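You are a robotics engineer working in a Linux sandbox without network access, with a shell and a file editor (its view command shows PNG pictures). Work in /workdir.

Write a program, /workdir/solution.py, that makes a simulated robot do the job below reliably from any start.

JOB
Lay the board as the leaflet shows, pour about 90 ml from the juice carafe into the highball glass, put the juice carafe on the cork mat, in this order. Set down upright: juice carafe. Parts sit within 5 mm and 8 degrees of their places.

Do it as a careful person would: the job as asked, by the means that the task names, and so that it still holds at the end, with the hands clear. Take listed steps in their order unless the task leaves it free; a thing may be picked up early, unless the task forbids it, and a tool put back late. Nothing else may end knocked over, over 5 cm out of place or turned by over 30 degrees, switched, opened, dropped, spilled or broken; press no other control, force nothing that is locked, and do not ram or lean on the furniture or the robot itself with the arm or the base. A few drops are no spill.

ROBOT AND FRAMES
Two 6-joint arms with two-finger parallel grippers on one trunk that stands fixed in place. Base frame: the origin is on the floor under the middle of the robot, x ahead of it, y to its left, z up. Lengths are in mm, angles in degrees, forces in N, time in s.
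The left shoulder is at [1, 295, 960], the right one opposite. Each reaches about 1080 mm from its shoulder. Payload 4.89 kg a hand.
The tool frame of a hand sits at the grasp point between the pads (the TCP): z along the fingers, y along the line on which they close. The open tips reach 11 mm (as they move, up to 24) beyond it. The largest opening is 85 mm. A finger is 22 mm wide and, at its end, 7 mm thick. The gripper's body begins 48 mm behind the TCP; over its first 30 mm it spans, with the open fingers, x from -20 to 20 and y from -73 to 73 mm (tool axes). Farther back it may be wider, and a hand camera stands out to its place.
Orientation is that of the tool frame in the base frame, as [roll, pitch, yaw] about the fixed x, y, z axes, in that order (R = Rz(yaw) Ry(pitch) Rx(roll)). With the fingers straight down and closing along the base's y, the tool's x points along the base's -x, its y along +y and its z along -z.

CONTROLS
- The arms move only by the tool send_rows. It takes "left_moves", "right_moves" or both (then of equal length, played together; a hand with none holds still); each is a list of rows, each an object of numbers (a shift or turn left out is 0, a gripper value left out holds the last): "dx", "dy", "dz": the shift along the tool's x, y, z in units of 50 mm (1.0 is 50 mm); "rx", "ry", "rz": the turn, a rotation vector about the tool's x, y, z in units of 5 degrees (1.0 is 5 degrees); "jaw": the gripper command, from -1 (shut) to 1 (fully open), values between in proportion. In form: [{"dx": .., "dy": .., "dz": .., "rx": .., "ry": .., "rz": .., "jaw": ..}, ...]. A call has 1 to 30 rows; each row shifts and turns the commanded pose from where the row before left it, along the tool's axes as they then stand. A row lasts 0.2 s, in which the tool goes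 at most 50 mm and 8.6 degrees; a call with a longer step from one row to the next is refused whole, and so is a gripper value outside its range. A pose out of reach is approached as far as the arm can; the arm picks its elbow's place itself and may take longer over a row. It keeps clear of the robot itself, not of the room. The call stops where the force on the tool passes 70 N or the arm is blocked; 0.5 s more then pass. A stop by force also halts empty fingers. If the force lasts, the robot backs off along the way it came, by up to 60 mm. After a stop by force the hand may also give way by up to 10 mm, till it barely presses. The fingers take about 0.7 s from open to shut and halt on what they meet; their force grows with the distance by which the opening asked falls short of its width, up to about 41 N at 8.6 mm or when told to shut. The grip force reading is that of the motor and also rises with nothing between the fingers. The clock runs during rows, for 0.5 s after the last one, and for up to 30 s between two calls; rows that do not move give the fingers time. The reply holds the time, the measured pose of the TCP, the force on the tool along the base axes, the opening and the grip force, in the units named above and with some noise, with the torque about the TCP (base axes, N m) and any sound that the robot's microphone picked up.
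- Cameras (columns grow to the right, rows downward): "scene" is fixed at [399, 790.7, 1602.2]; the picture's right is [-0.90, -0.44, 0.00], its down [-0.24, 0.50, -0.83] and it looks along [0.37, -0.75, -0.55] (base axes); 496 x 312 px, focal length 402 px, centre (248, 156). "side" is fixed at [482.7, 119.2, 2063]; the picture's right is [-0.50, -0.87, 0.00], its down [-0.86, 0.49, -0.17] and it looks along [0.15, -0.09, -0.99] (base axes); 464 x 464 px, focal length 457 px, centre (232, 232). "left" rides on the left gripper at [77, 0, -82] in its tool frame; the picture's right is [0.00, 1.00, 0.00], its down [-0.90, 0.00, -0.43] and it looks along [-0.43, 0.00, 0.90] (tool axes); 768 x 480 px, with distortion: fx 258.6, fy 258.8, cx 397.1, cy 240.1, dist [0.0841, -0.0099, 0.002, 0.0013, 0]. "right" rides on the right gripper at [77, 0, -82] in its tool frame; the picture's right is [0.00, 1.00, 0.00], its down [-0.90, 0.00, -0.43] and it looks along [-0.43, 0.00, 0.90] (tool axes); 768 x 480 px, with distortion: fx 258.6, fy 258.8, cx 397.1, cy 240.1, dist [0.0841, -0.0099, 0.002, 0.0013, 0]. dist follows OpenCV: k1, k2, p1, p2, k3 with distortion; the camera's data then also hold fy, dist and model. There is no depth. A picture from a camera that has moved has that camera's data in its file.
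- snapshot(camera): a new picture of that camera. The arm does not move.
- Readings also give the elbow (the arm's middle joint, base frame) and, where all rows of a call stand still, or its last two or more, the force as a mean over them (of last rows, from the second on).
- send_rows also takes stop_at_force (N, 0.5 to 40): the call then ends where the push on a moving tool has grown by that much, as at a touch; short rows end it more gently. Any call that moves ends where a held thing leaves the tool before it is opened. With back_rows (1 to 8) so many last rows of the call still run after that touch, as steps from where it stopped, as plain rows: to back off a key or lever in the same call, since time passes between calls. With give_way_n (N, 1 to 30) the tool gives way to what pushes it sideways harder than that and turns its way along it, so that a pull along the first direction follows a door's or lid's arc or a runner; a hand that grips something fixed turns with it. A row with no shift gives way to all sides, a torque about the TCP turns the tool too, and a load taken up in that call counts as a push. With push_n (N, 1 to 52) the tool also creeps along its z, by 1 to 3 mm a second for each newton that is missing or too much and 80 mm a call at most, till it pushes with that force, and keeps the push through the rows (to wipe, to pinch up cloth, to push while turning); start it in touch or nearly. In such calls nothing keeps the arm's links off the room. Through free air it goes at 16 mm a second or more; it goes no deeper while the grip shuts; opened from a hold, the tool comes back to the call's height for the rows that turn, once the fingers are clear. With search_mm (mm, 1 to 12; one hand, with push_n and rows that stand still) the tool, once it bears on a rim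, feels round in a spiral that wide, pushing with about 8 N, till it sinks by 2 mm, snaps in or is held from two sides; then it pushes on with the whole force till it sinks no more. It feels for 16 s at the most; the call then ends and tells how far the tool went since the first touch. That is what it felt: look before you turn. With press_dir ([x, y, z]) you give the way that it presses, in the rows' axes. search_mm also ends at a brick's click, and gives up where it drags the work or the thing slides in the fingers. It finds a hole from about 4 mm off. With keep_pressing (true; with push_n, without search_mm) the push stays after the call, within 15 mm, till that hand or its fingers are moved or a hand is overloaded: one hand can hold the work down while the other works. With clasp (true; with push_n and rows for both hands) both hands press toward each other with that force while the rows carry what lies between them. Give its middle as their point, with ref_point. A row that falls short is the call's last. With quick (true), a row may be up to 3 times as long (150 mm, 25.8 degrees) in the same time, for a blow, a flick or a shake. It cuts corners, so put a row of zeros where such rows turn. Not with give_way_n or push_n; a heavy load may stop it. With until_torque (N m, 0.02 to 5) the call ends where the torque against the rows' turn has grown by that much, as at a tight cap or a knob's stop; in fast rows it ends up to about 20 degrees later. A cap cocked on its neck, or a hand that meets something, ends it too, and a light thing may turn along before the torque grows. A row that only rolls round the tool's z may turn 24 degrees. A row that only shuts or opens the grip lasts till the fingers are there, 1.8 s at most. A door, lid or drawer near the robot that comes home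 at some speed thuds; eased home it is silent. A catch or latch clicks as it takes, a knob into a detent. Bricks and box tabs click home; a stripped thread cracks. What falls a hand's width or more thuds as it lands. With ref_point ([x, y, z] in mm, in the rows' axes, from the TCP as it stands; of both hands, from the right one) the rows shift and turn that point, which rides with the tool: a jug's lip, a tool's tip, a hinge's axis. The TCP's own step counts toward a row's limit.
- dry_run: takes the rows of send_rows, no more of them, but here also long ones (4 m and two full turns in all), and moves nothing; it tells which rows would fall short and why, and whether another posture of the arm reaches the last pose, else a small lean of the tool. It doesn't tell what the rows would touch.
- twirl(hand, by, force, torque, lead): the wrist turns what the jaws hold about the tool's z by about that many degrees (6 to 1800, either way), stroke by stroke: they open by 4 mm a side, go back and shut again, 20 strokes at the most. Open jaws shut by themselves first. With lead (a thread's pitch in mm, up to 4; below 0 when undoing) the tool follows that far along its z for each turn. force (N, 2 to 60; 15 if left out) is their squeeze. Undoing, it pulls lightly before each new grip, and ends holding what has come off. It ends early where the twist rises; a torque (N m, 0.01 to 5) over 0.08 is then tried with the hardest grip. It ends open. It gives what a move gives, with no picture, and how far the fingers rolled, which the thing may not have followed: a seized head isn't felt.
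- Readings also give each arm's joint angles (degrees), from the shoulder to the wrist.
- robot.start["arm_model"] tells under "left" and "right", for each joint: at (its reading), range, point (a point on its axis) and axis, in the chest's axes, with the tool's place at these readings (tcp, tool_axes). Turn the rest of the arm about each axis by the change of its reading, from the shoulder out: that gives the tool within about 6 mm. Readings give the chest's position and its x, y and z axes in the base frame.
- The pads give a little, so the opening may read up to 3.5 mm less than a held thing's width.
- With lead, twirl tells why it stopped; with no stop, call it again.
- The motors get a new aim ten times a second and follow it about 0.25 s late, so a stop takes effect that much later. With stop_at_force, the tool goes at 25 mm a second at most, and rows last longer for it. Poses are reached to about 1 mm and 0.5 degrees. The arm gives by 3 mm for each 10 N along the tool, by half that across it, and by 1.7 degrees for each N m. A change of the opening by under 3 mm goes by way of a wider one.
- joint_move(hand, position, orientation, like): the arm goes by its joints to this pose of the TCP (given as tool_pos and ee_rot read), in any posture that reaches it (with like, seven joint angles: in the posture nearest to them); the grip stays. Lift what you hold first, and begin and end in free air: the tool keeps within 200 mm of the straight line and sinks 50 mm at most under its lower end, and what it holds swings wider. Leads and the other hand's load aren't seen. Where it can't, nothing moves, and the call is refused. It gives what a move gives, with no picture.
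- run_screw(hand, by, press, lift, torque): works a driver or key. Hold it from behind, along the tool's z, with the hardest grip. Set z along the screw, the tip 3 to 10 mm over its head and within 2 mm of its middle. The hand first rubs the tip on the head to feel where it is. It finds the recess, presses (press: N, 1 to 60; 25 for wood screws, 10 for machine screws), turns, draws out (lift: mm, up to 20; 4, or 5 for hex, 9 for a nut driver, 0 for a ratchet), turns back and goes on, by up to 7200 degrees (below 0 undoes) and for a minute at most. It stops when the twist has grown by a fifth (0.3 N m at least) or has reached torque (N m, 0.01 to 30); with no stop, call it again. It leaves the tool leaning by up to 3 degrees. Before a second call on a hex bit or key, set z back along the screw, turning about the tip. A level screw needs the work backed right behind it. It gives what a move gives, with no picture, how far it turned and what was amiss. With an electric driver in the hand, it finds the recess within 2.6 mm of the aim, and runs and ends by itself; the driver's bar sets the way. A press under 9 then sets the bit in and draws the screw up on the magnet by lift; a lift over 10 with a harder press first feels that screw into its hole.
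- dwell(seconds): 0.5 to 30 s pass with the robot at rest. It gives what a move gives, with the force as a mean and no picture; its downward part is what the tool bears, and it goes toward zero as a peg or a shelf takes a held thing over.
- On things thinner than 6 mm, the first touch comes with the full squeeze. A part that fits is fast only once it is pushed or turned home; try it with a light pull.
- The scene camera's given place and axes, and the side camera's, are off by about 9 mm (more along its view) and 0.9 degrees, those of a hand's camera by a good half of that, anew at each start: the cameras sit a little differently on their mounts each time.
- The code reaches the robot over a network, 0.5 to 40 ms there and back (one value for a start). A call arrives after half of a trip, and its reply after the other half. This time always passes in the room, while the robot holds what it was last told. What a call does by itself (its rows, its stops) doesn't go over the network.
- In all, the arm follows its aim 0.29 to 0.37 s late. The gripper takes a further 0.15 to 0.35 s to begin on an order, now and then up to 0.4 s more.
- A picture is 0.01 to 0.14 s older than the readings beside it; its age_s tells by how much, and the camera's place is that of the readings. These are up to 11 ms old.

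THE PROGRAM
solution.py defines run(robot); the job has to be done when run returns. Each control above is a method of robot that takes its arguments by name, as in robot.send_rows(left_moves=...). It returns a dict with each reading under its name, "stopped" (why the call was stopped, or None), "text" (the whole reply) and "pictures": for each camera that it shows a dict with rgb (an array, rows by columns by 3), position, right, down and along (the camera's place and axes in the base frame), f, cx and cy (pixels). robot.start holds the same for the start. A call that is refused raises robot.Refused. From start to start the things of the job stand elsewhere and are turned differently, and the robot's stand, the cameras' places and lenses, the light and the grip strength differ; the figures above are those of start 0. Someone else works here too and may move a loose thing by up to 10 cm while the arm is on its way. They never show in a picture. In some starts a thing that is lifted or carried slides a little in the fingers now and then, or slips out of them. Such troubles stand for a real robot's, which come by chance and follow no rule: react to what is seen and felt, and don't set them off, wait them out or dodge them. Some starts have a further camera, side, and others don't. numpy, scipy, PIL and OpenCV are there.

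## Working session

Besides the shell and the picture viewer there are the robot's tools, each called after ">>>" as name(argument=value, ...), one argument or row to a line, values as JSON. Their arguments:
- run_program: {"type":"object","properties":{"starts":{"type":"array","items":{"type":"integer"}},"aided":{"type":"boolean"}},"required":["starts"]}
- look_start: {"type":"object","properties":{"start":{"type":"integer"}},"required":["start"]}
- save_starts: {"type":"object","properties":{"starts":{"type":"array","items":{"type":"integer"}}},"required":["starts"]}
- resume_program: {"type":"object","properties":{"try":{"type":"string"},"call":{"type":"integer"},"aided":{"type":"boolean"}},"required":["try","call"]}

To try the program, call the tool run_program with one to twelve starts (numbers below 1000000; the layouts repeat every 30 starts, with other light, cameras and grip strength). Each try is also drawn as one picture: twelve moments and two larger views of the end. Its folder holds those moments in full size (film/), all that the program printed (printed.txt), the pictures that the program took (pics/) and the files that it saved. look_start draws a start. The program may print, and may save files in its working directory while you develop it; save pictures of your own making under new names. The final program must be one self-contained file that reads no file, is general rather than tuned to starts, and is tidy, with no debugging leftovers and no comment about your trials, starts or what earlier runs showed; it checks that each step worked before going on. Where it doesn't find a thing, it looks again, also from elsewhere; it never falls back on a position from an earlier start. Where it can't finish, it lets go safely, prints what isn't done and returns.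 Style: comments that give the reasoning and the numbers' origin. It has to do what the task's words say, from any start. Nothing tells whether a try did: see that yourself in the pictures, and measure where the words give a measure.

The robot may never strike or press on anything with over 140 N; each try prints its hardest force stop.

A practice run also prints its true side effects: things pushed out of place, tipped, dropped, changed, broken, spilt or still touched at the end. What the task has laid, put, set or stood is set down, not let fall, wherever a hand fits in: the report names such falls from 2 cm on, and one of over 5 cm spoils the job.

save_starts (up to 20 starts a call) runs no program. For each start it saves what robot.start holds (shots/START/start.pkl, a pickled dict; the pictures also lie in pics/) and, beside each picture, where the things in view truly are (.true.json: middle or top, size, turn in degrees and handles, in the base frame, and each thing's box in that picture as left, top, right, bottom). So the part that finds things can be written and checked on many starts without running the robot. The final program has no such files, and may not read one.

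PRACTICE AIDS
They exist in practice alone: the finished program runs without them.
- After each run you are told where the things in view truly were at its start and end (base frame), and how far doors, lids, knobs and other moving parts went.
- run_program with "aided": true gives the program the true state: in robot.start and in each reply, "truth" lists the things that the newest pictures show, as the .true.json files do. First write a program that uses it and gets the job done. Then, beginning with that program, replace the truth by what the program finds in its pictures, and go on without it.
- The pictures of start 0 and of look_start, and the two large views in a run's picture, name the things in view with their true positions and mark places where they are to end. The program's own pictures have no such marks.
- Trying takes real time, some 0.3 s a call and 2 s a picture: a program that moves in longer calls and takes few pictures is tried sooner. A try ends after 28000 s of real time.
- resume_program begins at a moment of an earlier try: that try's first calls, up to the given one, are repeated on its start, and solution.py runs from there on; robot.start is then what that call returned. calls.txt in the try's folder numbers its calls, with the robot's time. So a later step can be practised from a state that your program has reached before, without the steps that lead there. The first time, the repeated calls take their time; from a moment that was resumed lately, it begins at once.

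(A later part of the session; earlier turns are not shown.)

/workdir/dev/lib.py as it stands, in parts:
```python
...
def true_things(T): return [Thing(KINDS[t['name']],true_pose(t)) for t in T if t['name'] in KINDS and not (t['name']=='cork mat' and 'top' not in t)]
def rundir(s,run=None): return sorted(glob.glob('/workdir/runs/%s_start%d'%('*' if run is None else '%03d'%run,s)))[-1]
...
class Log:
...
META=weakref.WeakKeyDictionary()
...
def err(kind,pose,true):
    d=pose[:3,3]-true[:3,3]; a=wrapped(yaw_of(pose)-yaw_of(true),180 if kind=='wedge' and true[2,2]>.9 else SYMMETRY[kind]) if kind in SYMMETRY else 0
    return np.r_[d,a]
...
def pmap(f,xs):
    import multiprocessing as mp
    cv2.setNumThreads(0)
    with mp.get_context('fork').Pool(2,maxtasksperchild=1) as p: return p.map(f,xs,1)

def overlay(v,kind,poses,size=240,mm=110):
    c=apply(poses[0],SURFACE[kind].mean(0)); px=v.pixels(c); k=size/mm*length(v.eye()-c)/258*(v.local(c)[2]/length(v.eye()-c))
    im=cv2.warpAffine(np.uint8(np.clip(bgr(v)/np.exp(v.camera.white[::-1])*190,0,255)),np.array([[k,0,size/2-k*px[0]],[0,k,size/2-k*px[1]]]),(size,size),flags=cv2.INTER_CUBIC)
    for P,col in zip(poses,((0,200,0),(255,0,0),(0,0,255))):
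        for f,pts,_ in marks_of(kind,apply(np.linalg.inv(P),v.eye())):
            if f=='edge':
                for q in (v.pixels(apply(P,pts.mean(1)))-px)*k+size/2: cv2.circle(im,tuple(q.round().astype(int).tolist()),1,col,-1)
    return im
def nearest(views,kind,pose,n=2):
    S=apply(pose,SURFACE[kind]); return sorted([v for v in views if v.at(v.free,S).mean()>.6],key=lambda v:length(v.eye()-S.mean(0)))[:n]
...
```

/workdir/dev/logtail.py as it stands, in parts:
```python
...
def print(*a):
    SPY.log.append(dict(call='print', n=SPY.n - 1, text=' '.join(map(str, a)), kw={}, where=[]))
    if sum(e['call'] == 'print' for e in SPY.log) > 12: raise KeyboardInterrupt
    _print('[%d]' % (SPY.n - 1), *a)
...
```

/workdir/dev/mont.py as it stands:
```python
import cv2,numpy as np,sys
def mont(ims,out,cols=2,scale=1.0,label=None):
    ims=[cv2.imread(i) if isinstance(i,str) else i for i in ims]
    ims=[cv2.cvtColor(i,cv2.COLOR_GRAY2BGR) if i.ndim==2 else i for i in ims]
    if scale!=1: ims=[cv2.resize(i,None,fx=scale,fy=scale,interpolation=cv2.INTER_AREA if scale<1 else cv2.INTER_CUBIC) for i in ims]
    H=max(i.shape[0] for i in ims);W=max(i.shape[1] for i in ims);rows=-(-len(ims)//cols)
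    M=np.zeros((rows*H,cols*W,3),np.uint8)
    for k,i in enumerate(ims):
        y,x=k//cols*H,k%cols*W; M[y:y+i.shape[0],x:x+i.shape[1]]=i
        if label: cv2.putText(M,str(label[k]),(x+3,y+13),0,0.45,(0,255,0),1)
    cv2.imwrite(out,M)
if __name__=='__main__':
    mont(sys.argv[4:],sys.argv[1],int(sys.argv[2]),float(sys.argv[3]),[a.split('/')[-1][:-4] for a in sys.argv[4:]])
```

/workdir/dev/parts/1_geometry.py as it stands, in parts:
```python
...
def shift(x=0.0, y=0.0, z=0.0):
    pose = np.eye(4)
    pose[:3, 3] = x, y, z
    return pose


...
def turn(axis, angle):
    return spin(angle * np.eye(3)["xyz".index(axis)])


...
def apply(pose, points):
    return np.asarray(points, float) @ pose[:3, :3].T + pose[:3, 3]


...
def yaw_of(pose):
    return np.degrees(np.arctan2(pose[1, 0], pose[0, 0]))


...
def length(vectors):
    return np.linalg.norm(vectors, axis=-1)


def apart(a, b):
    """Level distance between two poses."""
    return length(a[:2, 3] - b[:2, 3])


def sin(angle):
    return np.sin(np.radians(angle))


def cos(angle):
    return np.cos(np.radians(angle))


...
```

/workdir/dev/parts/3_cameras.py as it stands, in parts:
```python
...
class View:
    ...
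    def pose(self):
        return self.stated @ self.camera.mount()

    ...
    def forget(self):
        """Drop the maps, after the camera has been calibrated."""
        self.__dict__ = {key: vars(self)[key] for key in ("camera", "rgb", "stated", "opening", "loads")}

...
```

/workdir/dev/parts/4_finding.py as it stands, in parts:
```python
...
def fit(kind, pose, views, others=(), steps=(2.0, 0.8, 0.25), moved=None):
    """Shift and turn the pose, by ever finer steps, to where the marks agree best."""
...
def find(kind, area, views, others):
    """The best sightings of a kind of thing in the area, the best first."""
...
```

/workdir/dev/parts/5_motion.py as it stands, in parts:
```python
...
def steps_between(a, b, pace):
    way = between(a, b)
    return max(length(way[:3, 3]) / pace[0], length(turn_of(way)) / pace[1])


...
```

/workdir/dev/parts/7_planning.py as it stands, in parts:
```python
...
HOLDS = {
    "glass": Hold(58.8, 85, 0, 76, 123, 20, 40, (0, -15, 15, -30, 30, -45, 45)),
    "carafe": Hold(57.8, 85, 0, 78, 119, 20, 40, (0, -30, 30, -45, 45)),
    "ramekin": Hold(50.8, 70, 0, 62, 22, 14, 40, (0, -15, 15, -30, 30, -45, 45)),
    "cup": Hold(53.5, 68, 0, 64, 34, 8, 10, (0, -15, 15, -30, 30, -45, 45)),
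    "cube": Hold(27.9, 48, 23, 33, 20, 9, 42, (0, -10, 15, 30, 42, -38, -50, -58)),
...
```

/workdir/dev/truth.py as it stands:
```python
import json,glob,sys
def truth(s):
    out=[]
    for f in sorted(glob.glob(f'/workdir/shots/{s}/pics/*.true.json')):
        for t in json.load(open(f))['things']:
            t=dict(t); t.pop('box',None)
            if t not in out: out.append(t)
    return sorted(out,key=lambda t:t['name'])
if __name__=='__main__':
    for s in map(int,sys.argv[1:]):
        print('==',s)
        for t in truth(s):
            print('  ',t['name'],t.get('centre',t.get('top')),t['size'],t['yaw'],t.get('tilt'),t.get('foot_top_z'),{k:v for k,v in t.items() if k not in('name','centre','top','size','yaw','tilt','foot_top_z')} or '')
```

View /workdir/v/show.png

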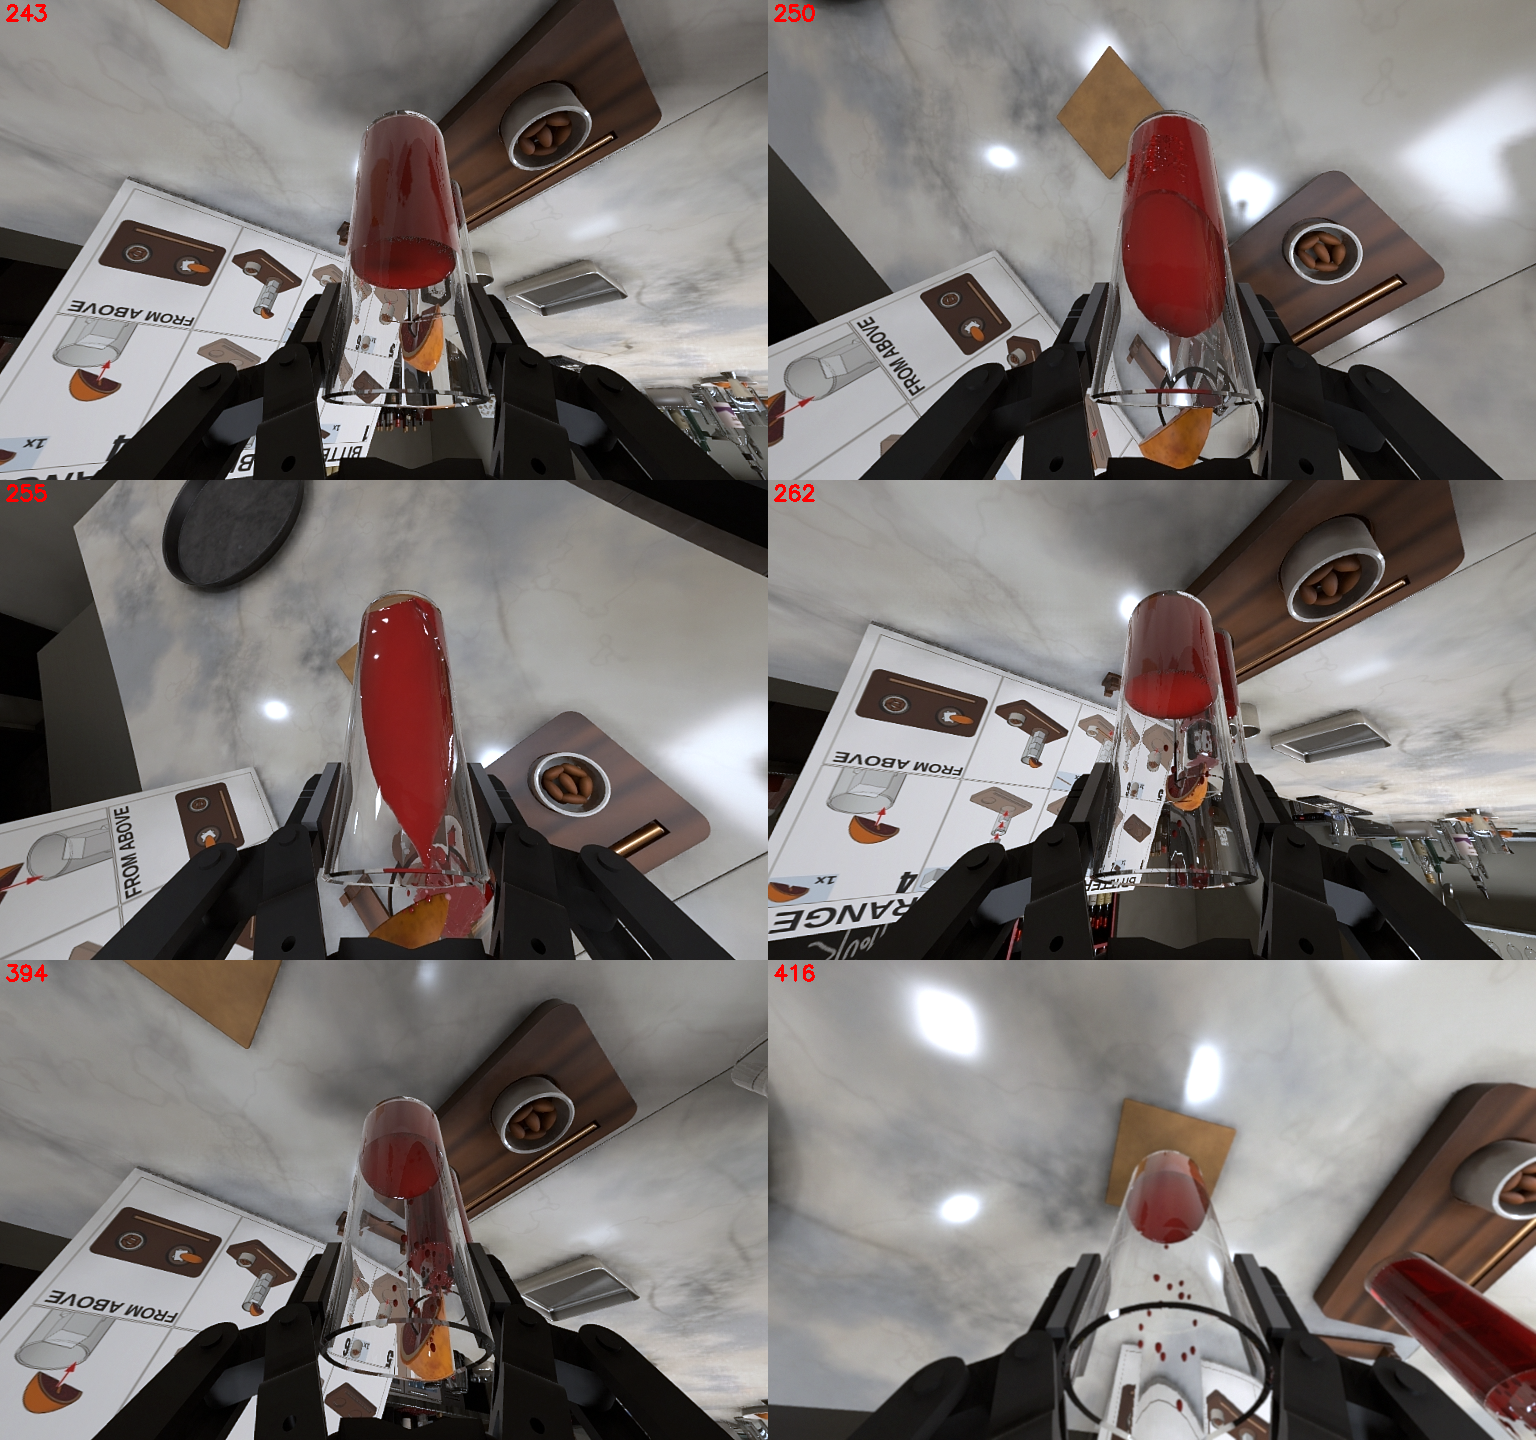

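```bash
cd /workdir && for s in 64 66 67 73; do echo == $s; cut -c1-110 runs/015_start$s/printed.txt; done
```

```text
== 64
[59] Once more: the board did not show where it had been.
[206] Once more: the wedge ended 12 mm over its place.
[236] Once more: the wedge ended 12 mm over its place.
[266] Once more: the wedge ended 13 mm over its place.
[296] Once more: the wedge ended 13 mm over its place.
[326] Once more: the wedge ended 13 mm over its place.
[356] Once more: the wedge ended 13 mm over its place.
[386] Once more: the wedge ended 13 mm over its place.
[416] Once more: the wedge ended 12 mm over its place.
[446] Once more: the wedge ended 13 mm over its place.
[476] Once more: the wedge ended 12 mm over its place.
[506] Once more: the wedge ended 13 mm over its place.
real 1061 cpu 77 sim 803 calls 537
== 66
[89] The glass does not show well in the fingers.
[127] Once more: the glass did not show where it had been.
[171] Once more: the glass did not show where it had been.
[233] Once more: the fingers shut to 16 mm, which is not the wedge.
[243] Once more: the fingers shut to 16 mm, which is not the wedge.
[253] Once more: the fingers shut to 16 mm, which is not the wedge.
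[263] Once more: the fingers shut to 16 mm, which is not the wedge.
[273] Once more: the fingers shut to 16 mm, which is not the wedge.
[283] Once more: the fingers shut to 17 mm, which is not the wedge.
[293] Once more: the fingers shut to 16 mm, which is not the wedge.
[303] Once more: the fingers shut to 16 mm, which is not the wedge.
[313] Once more: the fingers shut to 16 mm, which is not the wedge.
real 622 cpu 96 sim 622 calls 324
== 67
[92] Once more: the cube did not show where it had been.
[114] Once more: the glass did not show where it had been.
[135] Once more: the glass did not show where it had been.
[177] Once more: no grip takes the cube to its place.
[178] Once more: no grip takes the cube to its place.
[179] Once more: no grip takes the cube to its place.
[180] Once more: no grip takes the cube to its place.
[181] Once more: no grip takes the cube to its place.
[182] Once more: no grip takes the cube to its place.
[183] Once more: no grip takes the cube to its place.
[184] Once more: no grip takes the cube to its place.
[185] Once more: no grip takes the cube to its place.
real 439 cpu 75 sim 348 calls 187
== 73
[101] Once more: the glass did not show where it had been.
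[134] Once more: the glass did not show where it had been.
[159] Once more: the cube did not show where it had been.
[239] Once more: the ramekin did not show where it had been.
[296] Once more: the fingers met something on their way round the straw.
[415] Once more: the straw was not found.
[534] Once more: the straw was not found.
[653] Once more: the straw was not found.
[772] Once more: the straw was not found.
[891] Once more: the straw was not found.
[1010] Once more: the straw was not found.
[1129] Once more: the straw was not found.
real 2721 cpu 459 sim 2621 calls 1249
```

```bash
cd /workdir && python3 dev/trace.py 64 146 200 wedge,glass | grep -v "snap/rest" | cut -c1-140
```

```text
146 advance/put/lower/move L4 t290 [ 778.2 23.2 1154. ] l15 y-63 w28.2 g20 F[ 0. -0.2 0.4]
147 advance/put/lower/feel L15 t294 [ 777.8 22.5 1131.9] l15 y-63 w28.2 g20 F[-0.2 -0.6 0.1]
149 advance/put/lower/check_load/snap SNAP glass[779. 20. 960.] y-78 wedge[819.5 164.2 945.4] y-111
150 advance/put/let_go/jaws L1 t296 [ 777.7 22.6 1131.9] l15 y-63 w32.9 g0 F[ 0.4 0.2 -0.6]
151 advance/put/let_go/move L8 t299 [ 769.5 39.5 1199.3] l15 y-63 w32.9 g0 F[ 0.2 -0.2 0.5]
153 advance/put/snap SNAP glass[779. 20. 960.] y-78 wedge[819.5 164.2 945.4] y-111
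154 advance/fetch/pick/jaws L1 t302 [ 769.5 39.4 1199.4] l15 y-63 w67.9 g0 F[-0.5 0.3 -1.5]
155 advance/fetch/pick/go/move L10 t304 [ 822. 163.1 1035.8] l0 y-21 w67.9 g0 F[ 0.5 -0.2 0.1]
157 advance/fetch/pick/snap SNAP glass[779. 20. 960.] y-78 wedge[819.5 164.2 945.4] y-111
158 advance/fetch/pick/move L5 t307 [ 822.8 163.2 1025.8] l0 y-28 w67.9 g0 F[-0.2 -0.7 0.4]
159 advance/fetch/pick/feel L21 t312 [822.5 162.9 965.2] l0 y-28 w67.9 g0 F[ 0. -0.7 0.6]
160 advance/fetch/pick/take/jaws L1 t314 [822.6 163.1 965.2] l0 y-28 w55.7 g4 F[-0.6 0.2 1. ]
161 advance/fetch/pick/take/rest L1 t315 [822.6 163.1 965.2] l0 y-28 w55.7 g5 F[ 0.3 0. -0.8]
162 advance/fetch/pick/move L10 t317 [ 822.8 162.9 1019.9] l0 y-28 w55.7 g5 F[0.9 0. 0.1]
163 vance/hand_over/carry_over/go/move L18 t322 [ 579.7 -40.2 1145.1] l40 y-70 w55.7 g5 F[-0.6 -0.6 -1.1]
165 nd_over/carry_over/check_load/snap SNAP glass[779. 20. 960.] y-78 wedge[ 587. -56. 1125.5] y-155
166 advance/hand_over/jaws R1 t324 [ 358.4 -503.3 1274.7] l0 y0 w37.8 g0 F[-1. -0.5 -0.5]
167 advance/hand_over/go/move R14 t328 [ 565.4 -118.2 1215.8] l45 y10 w37.8 g0 F[0.2 0.5 0.2]
169 advance/hand_over/snap SNAP glass[779. 20. 960.] y-78 wedge[ 587. -56. 1125.5] y-155
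170 advance/hand_over/move R6 t330 [ 577.3 -92.9 1190.4] l43 y11 w37.8 g0 F[ 0.4 -0.9 -0.5]
171 advance/hand_over/feel R11 t333 [ 586.6 -74. 1167.7] l43 y11 w37.8 g0 F[ 0. -0.4 0.2]
172 advance/hand_over/take/jaws R1 t335 [ 586.5 -74.1 1167.6] l43 y11 w21.9 g19 F[-0.6 -1.1 0.7]
173 advance/hand_over/take/rest R1 t336 [ 586.5 -74.1 1167.6] l43 y11 w21.9 g20 F[ 0.3 -0.5 -0.3]
174 advance/hand_over/jaws L1 t338 [ 580. -40.2 1144.8] l40 y-70 w77.0 g0 F[-0.8 -0.3 0.1]
175 advance/hand_over/move L7 t340 [ 570.1 -10.2 1183.6] l40 y-70 w77.0 g0 F[-0.3 -0.4 0.9]
176 advance/hand_over/move R7 t342 [ 571.8 -104.8 1204.4] l43 y11 w21.9 g20 F[0.8 0.6 0.4]
177 advance/hand_over/park/go/move L16 t346 [ 359.2 502.3 1275.1] l0 y-0 w77.0 g0 F[0.1 0.5 0.6]
178 advance/put/carry_over/go/move R15 t349 [ 801.2 25.4 1173.6] l30 y11 w21.9 g21 F[ 0.7 0.5 -0.7]
180 nce/put/carry_over/check_load/snap SNAP glass[779. 20. 960.] y-78 wedge[ 808. 26. 1126.5] y-167
181 advance/put/lower/move R5 t352 [ 789.4 19.1 1170.2] l31 y10 w21.9 g20 F[-0.6 -1. 0.4]
182 advance/put/lower/feel R24 t355 [ 789.1 18.3 1153. ] l31 y10 w21.9 g20 F[0.6 0.3 0. ] STOP stopped in row 14 (right hand): the force on 
184 advance/put/lower/check_load/snap SNAP glass[779. 20. 960.] y-78 wedge[ 795. 23. 1106.5] y-165
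185 advance/put/lower/move R3 t358 [ 788.9 19.6 1170.1] l31 y10 w21.9 g20 F[-0.5 -0.2 -0.2]
186 advance/put/lower/move R1 t358 [ 787.3 18.7 1170.8] l31 y10 w21.9 g20 F[-1. 0.9 0. ]
187 advance/put/lower/feel R24 t362 [ 788. 18.7 1153.2] l31 y10 w21.9 g20 F[-0.6 -0.9 1.4] STOP stopped in row 15 (right hand): the force on
189 advance/put/lower/check_load/snap SNAP glass[780. 20. 960.] y-78 wedge[ 794. 23. 1106.5] y-166
190 advance/put/lower/move R3 t364 [ 787. 18.7 1170.3] l31 y9 w21.9 g20 F[0.1 0.8 0.5]
191 advance/put/lower/move R1 t365 [ 792. 19.1 1170.7] l31 y9 w21.9 g20 F[ 0.6 0. -0.8]
192 advance/put/lower/feel R24 t369 [ 792.3 19.8 1152.8] l31 y10 w21.9 g20 F[0. 0.7 1.5] STOP stopped in row 15 (right hand): the force on t
194 advance/put/lower/check_load/snap SNAP glass[780. 20. 960.] y-78 wedge[ 798. 24. 1105.5] y-166
195 advance/put/lower/move R3 t371 [ 791.6 19.4 1170.2] l31 y10 w21.9 g20 F[ 0.3 -1. -0.1]
196 advance/put/lower/move R2 t372 [ 784.8 18.2 1170.1] l31 y10 w21.9 g20 F[ 0. -0.3 -0.2]
197 advance/put/lower/feel R24 t375 [ 785.6 17.9 1153.4] l31 y10 w21.9 g20 F[-0.1 0.2 1.2] STOP stopped in row 15 (right hand): the force on
199 advance/put/lower/check_load/snap SNAP glass[779. 20. 960.] y-78 wedge[ 792. 22. 1106.5] y-166
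200 advance/put/lower/move R3 t377 [ 785.7 18.4 1170.5] l31 y9 w21.9 g20 F[ 0.7 -0.4 -0.3]
```

```bash
cd /workdir && cat >> dev/lib.py <<'E'
def checks(G):
    """(view, role, believed thing, true pose, others) for each confirming picture of a log"""
    lastheld=None; seenkeys=[]
    for v in G.views:
        M=META[v]; W=M['where']; B=M['belief']; H=(M['held'] or {}).get(M['name']); P=M['tool']
        if H: lastheld=H[0]
        loose=[t for t in B if t.in_hand is None]; ahead=apply(P,(0,0,75)); out=[]
        near=lambda T:min(T,key=lambda t:length(apply(t.pose,(0,0,HOLDS[t.kind].height if t.kind in HOLDS else 0))-ahead)) if T else None
        if W[-2]=='pick': out.append(('pick',near([t for t in loose if t.kind in HOLDS])))
        if W[-2] in('put','set_aside'): out.append(('after',near([t for t in loose if t.kind==('glass' if lastheld=='cube' and W[-2]=='put' else lastheld)])))
        if H and W[-3]=='carry_over' and W[-4] in('put','pour'): out.append(('base-'+H[0],near([t for t in loose if t.kind==({'cube':'glass','wedge':'glass','carafe':'mat'}.get(H[0],'board') if W[-4]=='put' else 'glass')])))
        for role,t in out:
            T=[q for q in true_things(M['truth']) if t and q.kind==t.kind]
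            if not T or any(r==role and steps_between(P,Q,(10,5))<1 and k==len(B) for r,Q,k in seenkeys): continue
            seenkeys.append((role,P,len(B)))
            tp=min(T,key=lambda q:apart(q.pose,t.pose)).pose
            if t.kind=='wedge' and tp[2,2]<.9:
                c=apply(tp,(0,0,15.5)); alt=shift(*c)@turn('z',180)@shift(*-c)@tp
                if G.flip: tp=alt
            yield v,role,t,tp,[o for o in loose if o is not t]
E
cat > dev/t_conf.py <<'E'
exec(open('/workdir/dev/lib.py').read())
def one(d):
    G=Log(d); R=[]; rng=np.random.default_rng(0)
    for v,role,t,tp,others in checks(G):
        A=fit(t.kind,t.pose,[v],others,(0.4,)); B=fit(t.kind,t.pose,[v],others)
        F=[]
        for a in range(0,360,60):
            r=rng.uniform(14,60); f=fit(t.kind,shift(r*cos(a),r*sin(a))@t.pose,[v],others); F.append(f.score)
        R.append((t.kind,role,d[-2:],META[v]['n'],A.seen,A.score,B.score,max(F),err(t.kind,t.pose,tp),err(t.kind,A.pose,tp),err(t.kind,B.pose,tp))); v.forget()
    return R
R=sum(pmap(one,sorted(glob.glob('/workdir/runs/%s_*'%sys.argv[1]))),[])
f=lambda e:'%.1f/%.0f'%(length(e[:2]),e[3])
for r in sorted(R,key=lambda r:r[:4]):
    if len(sys.argv)<3 or r[0] in sys.argv[2]: print('%s %s %s:%d seen%.2f A%.2f B%.2f F%.2f'%r[:8],*map(f,r[8:]))
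E
time python3 dev/t_conf.py 015
```

```text
board base-glass 61:50 seen0.51 A0.51 B0.51 F0.40 0.5/0 0.9/1 1.0/1
board base-glass 63:49 seen0.67 A0.55 B0.54 F0.44 0.3/-1 1.0/-0 1.2/-0
board base-glass 64:50 seen0.44 A0.48 B0.47 F0.34 0.5/-0 0.3/-0 0.3/-0
board base-glass 64:63 seen0.64 A0.53 B0.54 F0.35 0.4/-0 0.7/-0 0.6/-0
board base-glass 66:89 seen0.61 A0.62 B0.62 F0.49 0.6/-0 0.6/-0 0.4/-0
board base-glass 67:70 seen0.75 A0.65 B0.65 F0.45 0.3/-0 0.3/-1 0.3/-1
board base-glass 73:50 seen0.80 A0.57 B0.58 F0.46 0.2/0 1.3/0 1.4/0
board base-ramekin 61:268 seen0.37 A0.68 B0.68 F0.50 1.0/1 0.7/1 0.8/1
board base-ramekin 63:189 seen0.46 A0.55 B0.56 F0.42 1.2/-0 0.6/-1 0.8/-1
board base-ramekin 73:252 seen0.53 A0.57 B0.57 F0.36 1.4/0 0.1/0 0.1/0
board base-straw 61:303 seen0.36 A0.54 B0.56 F0.29 0.3/0 1.0/0 0.8/1
board base-straw 61:316 seen0.43 A0.59 B0.59 F0.39 0.6/0 1.0/0 0.9/1
board base-straw 61:326 seen0.49 A0.60 B0.61 F0.54 0.9/1 1.5/1 2.2/1
board base-straw 61:336 seen0.43 A0.61 B0.61 F0.55 2.2/1 2.5/1 1.5/1
board base-straw 63:210 seen0.39 A0.53 B0.58 F0.46 0.8/-1 0.7/-0 1.0/-0
board base-straw 63:223 seen0.44 A0.57 B0.58 F0.51 0.4/-0 0.7/-1 0.8/-1
board base-straw 73:272 seen0.42 A0.52 B0.53 F0.39 0.1/0 0.8/1 0.5/1
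carafe after 63:403 seen1.00 A0.20 B0.53 F0.16 7.0/2 8.2/9 0.7/-4
carafe after 63:424 seen1.00 A0.14 B0.56 F0.29 9.3/-2 7.9/5 0.2/-1
carafe pick 61:349 seen1.00 A0.41 B0.42 F0.33 0.6/1 0.6/1 6.5/7
carafe pick 63:235 seen1.00 A0.59 B0.59 F0.30 0.5/-0 0.3/-3 0.6/-2
carafe pick 63:408 seen1.00 A0.51 B0.52 F0.13 0.7/-4 0.8/-4 0.5/-1
carafe pick 63:428 seen1.00 A0.51 B0.52 F0.17 0.2/-1 0.2/-3 0.2/-3
cube pick 61:62 seen1.00 A0.28 B0.34 F0.21 0.6/-6 1.0/-6 2.2/-0
cube pick 61:132 seen1.00 A0.29 B0.27 F0.06 0.7/-1 1.1/2 0.9/4
cube pick 61:164 seen1.00 A0.29 B0.27 F0.39 0.1/-3 1.7/0 1.5/-4
cube pick 61:184 seen1.00 A0.23 B0.24 F0.17 4.1/-4 2.4/-7 0.9/-8
cube pick 63:61 seen1.00 A0.39 B0.37 F0.22 0.5/6 1.5/5 1.0/6
cube pick 63:82 seen1.00 A0.29 B0.28 F0.21 0.3/-1 0.2/-2 1.8/3
cube pick 63:102 seen1.00 A0.39 B0.40 F0.15 0.5/3 2.1/1 2.3/1
cube pick 63:122 seen0.94 A0.29 B0.35 F0.22 1.0/-2 1.9/-2 1.2/6
cube pick 64:75 seen1.00 A0.21 B0.18 F0.09 0.3/3 1.5/4 0.4/8
cube pick 64:96 seen1.00 A0.35 B0.35 F0.26 0.4/-0 0.6/-3 0.7/-2
cube pick 64:117 seen1.00 A0.29 B0.28 F0.21 0.4/-1 1.1/1 0.4/3
cube pick 64:137 seen1.00 A0.44 B0.50 F0.21 1.9/-10 1.9/-8 0.3/3
cube pick 66:102 seen1.00 A0.29 B0.25 F0.23 0.5/1 1.2/-3 0.7/2
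cube pick 66:133 seen1.00 A0.34 B0.30 F0.20 0.9/-1 0.5/-4 0.9/-2
cube pick 66:154 seen1.00 A0.38 B0.39 F0.27 0.9/-3 1.5/0 2.0/-0
cube pick 66:188 seen1.00 A0.39 B0.39 F0.13 1.2/-5 1.0/-7 1.1/-3
cube pick 67:82 seen1.00 A0.18 B0.17 F0.12 1.2/2 1.2/-2 1.4/-9
cube pick 67:96 seen1.00 A0.31 B0.26 F0.13 0.5/-1 0.7/-3 0.6/-2
cube pick 67:140 seen1.00 A0.29 B0.27 F0.19 0.5/1 1.4/-2 1.1/-1
cube pick 67:161 seen1.00 A0.34 B0.32 F0.10 0.3/0 0.6/2 0.8/2
cube pick 73:63 seen1.00 A0.36 B0.37 F0.20 1.0/2 1.0/-1 1.8/-1
cube pick 73:84 seen1.00 A0.38 B0.38 F0.22 0.5/1 1.0/-1 1.2/-2
cube pick 73:117 seen1.00 A0.29 B0.28 F0.21 1.0/-1 1.8/-0 1.0/3
cube pick 73:150 seen0.38 A0.36 B0.35 F0.02 1.2/-2 0.4/-4 5.4/19
cup after 66:223 seen1.00 A0.50 B0.51 F0.24 0.4/0 0.8/0 0.6/0
cup after 73:198 seen1.00 A0.47 B0.47 F0.35 1.2/0 0.3/0 0.3/0
cup pick 66:208 seen1.00 A0.51 B0.51 F0.14 1.1/0 1.1/0 1.1/0
cup pick 73:184 seen1.00 A0.48 B0.48 F0.25 0.3/0 0.2/0 0.1/0
glass after 61:58 seen1.00 A0.40 B0.46 F0.13 1.5/0 0.6/0 0.4/0
glass after 61:78 seen1.00 A0.33 B0.33 F0.13 0.6/0 0.4/0 0.4/0
glass after 61:148 seen1.00 A0.32 B0.32 F0.22 0.4/0 0.5/0 0.7/0
glass after 61:180 seen1.00 A0.40 B0.40 F0.14 0.2/0 0.6/0 0.4/0
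glass after 61:200 seen1.00 A0.57 B0.57 F0.13 0.7/0 0.7/0 1.0/0
glass after 63:57 seen1.00 A0.52 B0.53 F0.16 0.9/0 0.5/0 0.4/0
glass after 63:77 seen1.00 A0.43 B0.43 F0.10 0.7/0 0.7/0 0.3/0
glass after 63:98 seen1.00 A0.55 B0.55 F0.15 0.5/0 0.8/0 0.7/0
glass after 63:118 seen1.00 A0.55 B0.55 F0.20 0.5/0 0.5/0 0.3/0
glass after 63:138 seen1.00 A0.54 B0.54 F0.15 0.7/0 0.4/0 0.5/0
glass after 64:71 seen1.00 A0.55 B0.56 F0.27 1.2/0 1.0/0 0.9/0
glass after 64:91 seen1.00 A0.47 B0.47 F0.08 0.2/0 0.2/0 0.2/0
glass after 64:112 seen1.00 A0.43 B0.43 F0.16 0.4/0 0.7/0 0.6/0
glass after 64:133 seen1.00 A0.51 B0.50 F0.11 0.7/0 0.6/0 0.6/0
glass after 64:153 seen1.00 A0.50 B0.51 F0.23 0.5/0 0.3/0 0.4/0
glass after 66:97 seen1.00 A0.43 B0.44 F0.14 1.2/0 0.7/0 0.6/0
glass after 66:118 seen1.00 A0.36 B0.37 F0.18 0.3/0 0.4/0 0.3/0
glass after 66:149 seen1.00 A0.42 B0.42 F0.20 0.4/0 0.1/0 0.2/0
glass after 66:183 seen1.00 A0.42 B0.42 F0.15 0.1/0 0.3/0 0.4/0
glass after 66:204 seen1.00 A0.39 B0.40 F0.20 0.4/0 0.8/0 0.5/0
glass after 67:78 seen1.00 A0.46 B0.46 F0.10 2.1/0 0.7/0 0.6/0
glass after 67:126 seen1.00 A0.36 B0.36 F0.21 0.5/0 0.9/0 0.7/0
glass after 67:156 seen1.00 A0.45 B0.45 F0.09 0.7/0 0.4/0 0.5/0
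glass after 67:177 seen1.00 A0.58 B0.58 F0.27 0.7/0 0.4/0 0.5/0
glass after 73:58 seen1.00 A0.49 B0.49 F0.13 2.1/0 0.7/0 0.7/0
glass after 73:79 seen1.00 A0.51 B0.51 F0.11 0.8/0 0.7/0 0.7/0
glass after 73:113 seen1.00 A0.37 B0.37 F0.21 0.5/0 0.5/0 0.5/0
glass after 73:146 seen1.00 A0.42 B0.42 F0.18 0.4/0 0.6/0 0.7/0
glass after 73:179 seen1.00 A0.41 B0.42 F0.22 0.7/0 1.5/0 1.4/0
glass base-carafe 61:357 seen0.58 A0.38 B0.38 F0.27 0.6/0 0.7/0 1.0/0
glass base-carafe 63:243 seen0.00 A0.00 B0.00 F0.08 0.5/0 0.5/0 0.5/0
glass base-carafe 63:265 seen0.00 A0.00 B0.00 F0.10 0.5/0 0.5/0 0.5/0
glass base-carafe 63:353 seen0.00 A0.00 B0.00 F0.25 1.5/0 1.5/0 1.5/0
glass base-cube 61:70 seen0.64 A0.37 B0.38 F0.13 0.4/0 0.6/0 0.6/0
glass base-cube 61:140 seen0.65 A0.37 B0.36 F0.13 0.4/0 0.1/0 0.1/0
glass base-cube 61:172 seen0.67 A0.32 B0.32 F0.19 0.2/0 0.4/0 0.5/0
glass base-cube 61:192 seen0.88 A0.60 B0.59 F0.13 0.4/0 0.6/0 0.7/0
glass base-cube 63:69 seen0.70 A0.43 B0.43 F0.10 0.4/0 0.9/0 0.7/0
glass base-cube 63:90 seen0.71 A0.50 B0.50 F0.13 0.3/0 0.6/0 0.5/0
glass base-cube 63:110 seen0.71 A0.55 B0.56 F0.19 0.7/0 0.4/0 0.5/0
glass base-cube 63:130 seen0.87 A0.52 B0.52 F0.12 0.3/0 0.6/0 0.7/0
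glass base-cube 64:83 seen0.71 A0.48 B0.48 F0.09 0.9/0 0.1/0 0.2/0
glass base-cube 64:104 seen0.70 A0.48 B0.49 F0.12 0.2/0 0.5/0 0.4/0
glass base-cube 64:125 seen0.70 A0.46 B0.46 F0.14 0.6/0 0.8/0 0.7/0
glass base-cube 64:145 seen0.71 A0.47 B0.48 F0.12 0.6/0 0.6/0 0.5/0
glass base-cube 66:110 seen0.53 A0.39 B0.39 F0.12 0.6/0 0.2/0 0.1/0
glass base-cube 66:141 seen0.53 A0.31 B0.32 F0.20 0.4/0 0.1/0 0.1/0
glass base-cube 66:162 seen0.55 A0.29 B0.29 F0.20 0.2/0 0.3/0 0.4/0
glass base-cube 66:175 seen0.56 A0.32 B0.32 F0.22 0.1/0 0.3/0 0.4/0
glass base-cube 66:196 seen0.86 A0.48 B0.48 F0.06 0.4/0 0.4/0 0.4/0
glass base-cube 67:104 seen0.55 A0.34 B0.35 F0.19 0.6/0 0.2/0 0.3/0
glass base-cube 67:118 seen0.50 A0.30 B0.30 F0.24 0.5/0 0.1/0 0.4/0
glass base-cube 67:148 seen0.71 A0.41 B0.42 F0.16 0.2/0 0.6/0 0.7/0
glass base-cube 67:169 seen0.80 A0.52 B0.53 F0.11 0.5/0 0.9/0 0.7/0
glass base-cube 73:71 seen0.71 A0.54 B0.54 F0.10 0.7/0 1.0/0 0.8/0
glass base-cube 73:92 seen0.57 A0.37 B0.37 F0.23 0.7/0 0.5/0 0.5/0
glass base-cube 73:125 seen0.56 A0.30 B0.30 F0.25 0.5/0 0.5/0 0.7/0
glass base-cube 73:171 seen1.00 A0.56 B0.56 F0.12 0.7/0 0.4/0 0.7/0
glass base-wedge 61:212 seen0.15 A0.27 B0.27 F0.17 1.0/0 0.2/0 0.2/0
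glass base-wedge 61:226 seen0.82 A0.51 B0.52 F0.22 0.4/0 0.4/0 0.6/0
glass base-wedge 63:150 seen0.13 A0.27 B0.27 F0.08 0.5/0 0.5/0 0.7/0
glass base-wedge 64:180 seen0.93 A0.52 B0.53 F0.15 0.4/0 0.7/0 0.6/0
glass base-wedge 64:210 seen0.95 A0.49 B0.49 F0.17 0.6/0 0.6/0 0.6/0
glass base-wedge 73:212 seen0.90 A0.49 B0.50 F0.15 1.4/0 0.9/0 0.9/0
glass pick 61:42 seen1.00 A0.55 B0.55 F0.28 0.7/0 0.1/0 0.1/0
glass pick 63:41 seen1.00 A0.68 B0.69 F0.33 0.5/0 0.9/0 0.8/0
glass pick 64:42 seen1.00 A0.58 B0.58 F0.20 0.4/0 0.4/0 0.4/0
glass pick 66:81 seen1.00 A0.48 B0.48 F0.18 0.2/0 0.1/0 0.3/0
glass pick 67:62 seen1.00 A0.52 B0.53 F0.17 0.2/0 1.0/0 0.7/0
glass pick 73:42 seen1.00 A0.47 B0.47 F0.13 0.5/0 0.2/0 0.3/0
mat base-carafe 63:416 seen0.67 A0.72 B0.72 F0.41 0.3/-0 0.9/0 0.8/0
ramekin after 61:289 seen1.00 A0.74 B0.74 F0.23 1.0/0 0.8/0 0.8/0
ramekin after 63:197 seen1.00 A0.70 B0.69 F0.20 1.4/0 0.3/0 0.1/0
ramekin after 73:260 seen1.00 A0.79 B0.79 F0.32 0.7/0 0.1/0 0.3/0
ramekin pick 61:239 seen1.00 A0.72 B0.73 F0.46 0.2/0 0.9/0 0.7/0
ramekin pick 61:260 seen1.00 A0.75 B0.75 F0.38 0.3/0 0.2/0 0.1/0
ramekin pick 63:180 seen1.00 A0.70 B0.70 F0.59 0.7/0 0.7/0 0.9/0
ramekin pick 73:229 seen1.00 A0.07 B0.13 F0.18 54.0/0 53.2/0 48.1/0
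ramekin pick 73:244 seen1.00 A0.76 B0.76 F0.43 1.0/0 1.0/0 0.9/0
straw after 61:344 seen1.00 A0.34 B0.36 F0.33 2.0/1 1.5/1 4.6/0
straw after 63:231 seen1.00 A0.43 B0.43 F0.32 1.1/0 0.8/0 0.9/0
straw after 67:57 seen0.95 A0.56 B0.55 F0.49 3.2/-0 1.8/-0 0.9/-0
straw after 73:280 seen1.00 A0.47 B0.47 F0.40 0.6/-0 0.6/-0 4.2/-0
straw pick 61:294 seen0.80 A0.40 B0.42 F0.21 0.5/-0 0.5/0 2.2/0
straw pick 63:202 seen0.80 A0.40 B0.37 F0.29 1.6/-1 0.7/-0 6.1/-0
straw pick 67:42 seen0.83 A0.51 B0.52 F0.36 1.1/0 1.0/-0 1.1/-1
straw pick 73:264 seen0.83 A0.52 B0.52 F0.41 1.7/-0 0.8/-0 0.9/-0
straw pick 73:284 seen1.00 A0.45 B0.45 F0.39 4.2/-0 4.5/-0 0.3/-0
wedge after 61:234 seen0.75 A0.74 B0.75 F0.36 0.8/-1 1.3/-1 1.4/-0
wedge after 63:175 seen0.84 A0.68 B0.69 F0.15 0.7/-1 0.7/-1 0.6/-0
wedge after 73:225 seen0.70 A0.75 B0.75 F0.49 1.6/0 0.5/0 0.3/0
wedge pick 61:204 seen0.76 A0.78 B0.77 F0.43 1.8/0 1.3/-1 1.4/-1
wedge pick 63:142 seen0.76 A0.75 B0.75 F0.45 1.4/1 0.8/-0 0.5/-1
wedge pick 64:157 seen0.53 A0.62 B0.61 F0.11 0.5/-0 0.8/-1 0.5/-7
wedge pick 66:227 seen1.00 A0.22 B0.36 F0.38 5.4/179 6.4/177 11.7/-175
wedge pick 66:247 seen1.00 A0.35 B0.37 F0.30 14.7/-168 15.5/-168 15.5/-168
wedge pick 66:267 seen1.00 A0.34 B0.35 F0.22 16.3/-161 17.1/-163 18.3/-157
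wedge pick 73:203 seen1.00 A0.78 B0.79 F0.08 1.1/-0 0.6/-0 0.6/-0
real	1m14.195s
user	1m29.600s
sys	0m5.521s
```

```bash
cd /workdir && cat > /tmp/a.py <<'E'
exec(open('/workdir/dev/lib.py').read())
ims=[]
G=Log(rundir(66))
for n in (208,223,227):
    v=G.by[n]; M=META[v]; b=[t for t in M['belief'] if t.kind=='wedge'][0]; print(n,[t for t in M['truth'] if 'wedge' in t['name']],b.pose[:3,2:].T.ravel())
    ims.append(overlay(v,'wedge',[b.pose],300,130))
oth=[t for t in META[G.by[81]]['belief'] if t.kind!='wedge']
for s in find('wedge',G.area,G.survey,oth): print('survey',round(s.score,2),s.seen,s.pose[:3,2:].T.ravel(),yaw_of(s.pose))
w=[t for t in G.things if t.kind=='wedge'][0]; s=fit('wedge',w.pose,G.survey,oth); print('true',s.score,s.pose[:3,2:].T.ravel(),yaw_of(s.pose),G.flip)
for v in nearest(G.survey,'wedge',w.pose,2): ims.append(overlay(v,'wedge',[s.pose],300,130))
G=Log(rundir(67)); M=META[G.by[42]]
print([t.pose[:3,3] for t in M['belief'] if t.kind=='cube'],[t.pose[:3,3] for t in G.things if t.kind=='cube'])
print([t.pose[:3,3] for t in META[G.by[177]]['belief'] if t.kind=='cube'])
for t in META[G.by[177]]['belief']:
    if t.kind=='cube':
        for v in nearest([G.by[n] for n in G.by if 82<=n<=92],'cube',t.pose,3): ims.append(overlay(v,'cube',[t.pose],300,200))
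G=Log(rundir(73))
for n in (280,284):
    v=G.by[n]; b=[t for t in true_things(META[v]['truth']) if t.kind=='straw'][0]; ims.append(overlay(v,'straw',[b.pose],300,260))
ims+=[0*ims[0]]*(10-len(ims))
cv2.imwrite('v/a.png',np.vstack([np.hstack(ims[:5]),np.hstack(ims[5:])]))
E
python3 /tmp/a.py
```

```text
208 [{'name': 'notched orange wedge', 'centre': [894.0, 179.0, 951.0], 'size': [58.0, 23.0, 31.0], 'yaw': 93.0, 'tilt': 69, 'foot_top_z': [935.0, 967.0]}] [  0.     0.     1.   882.5  173.75 945.  ]
223 [{'name': 'notched orange wedge', 'centre': [894.0, 179.0, 951.0], 'size': [58.0, 23.0, 31.0], 'yaw': 93.0, 'tilt': 69, 'foot_top_z': [935.0, 967.0]}] [  0.     0.     1.   882.5  173.75 945.  ]
227 [{'name': 'notched orange wedge', 'centre': [894.0, 179.0, 951.0], 'size': [58.0, 23.0, 31.0], 'yaw': 93.0, 'tilt': 69, 'foot_top_z': [935.0, 967.0]}] [  0.     0.     1.   882.5  173.75 945.  ]
survey 0.47 0.803921568627451 [  0.     0.     1.   882.5  173.75 945.  ] 92.40413793103447
survey 0.41 0.9090909090909091 [  0.93   0.02   0.36 880.13 178.61 945.  ] -88.74879310344826
survey 0.12 0.45098039215686275 [  0.    0.    1.  939.9 -33.9 945. ] 92.53551724137931
survey 0.06 1.0 [  -0.93   -0.1     0.36  938.07 -167.01  945.  ] 95.99327586206896
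true 0.4247107364060413 [  0.93   0.01   0.36 879.55 173.84 945.45] -89.37103448275863 True
[array([841.25,  93.8 , 945.  ]), array([734.7 ,  72.45, 945.  ]), array([ 498.95, -218.2 ,  945.  ]), array([626.5,  42.2, 945. ])] [array([626.,  42., 945.]), array([735.,  72., 945.]), array([841.,  94., 945.]), array([ 498., -219.,  945.])]
[array([ 593.1 , -296.55,  945.  ])]
```

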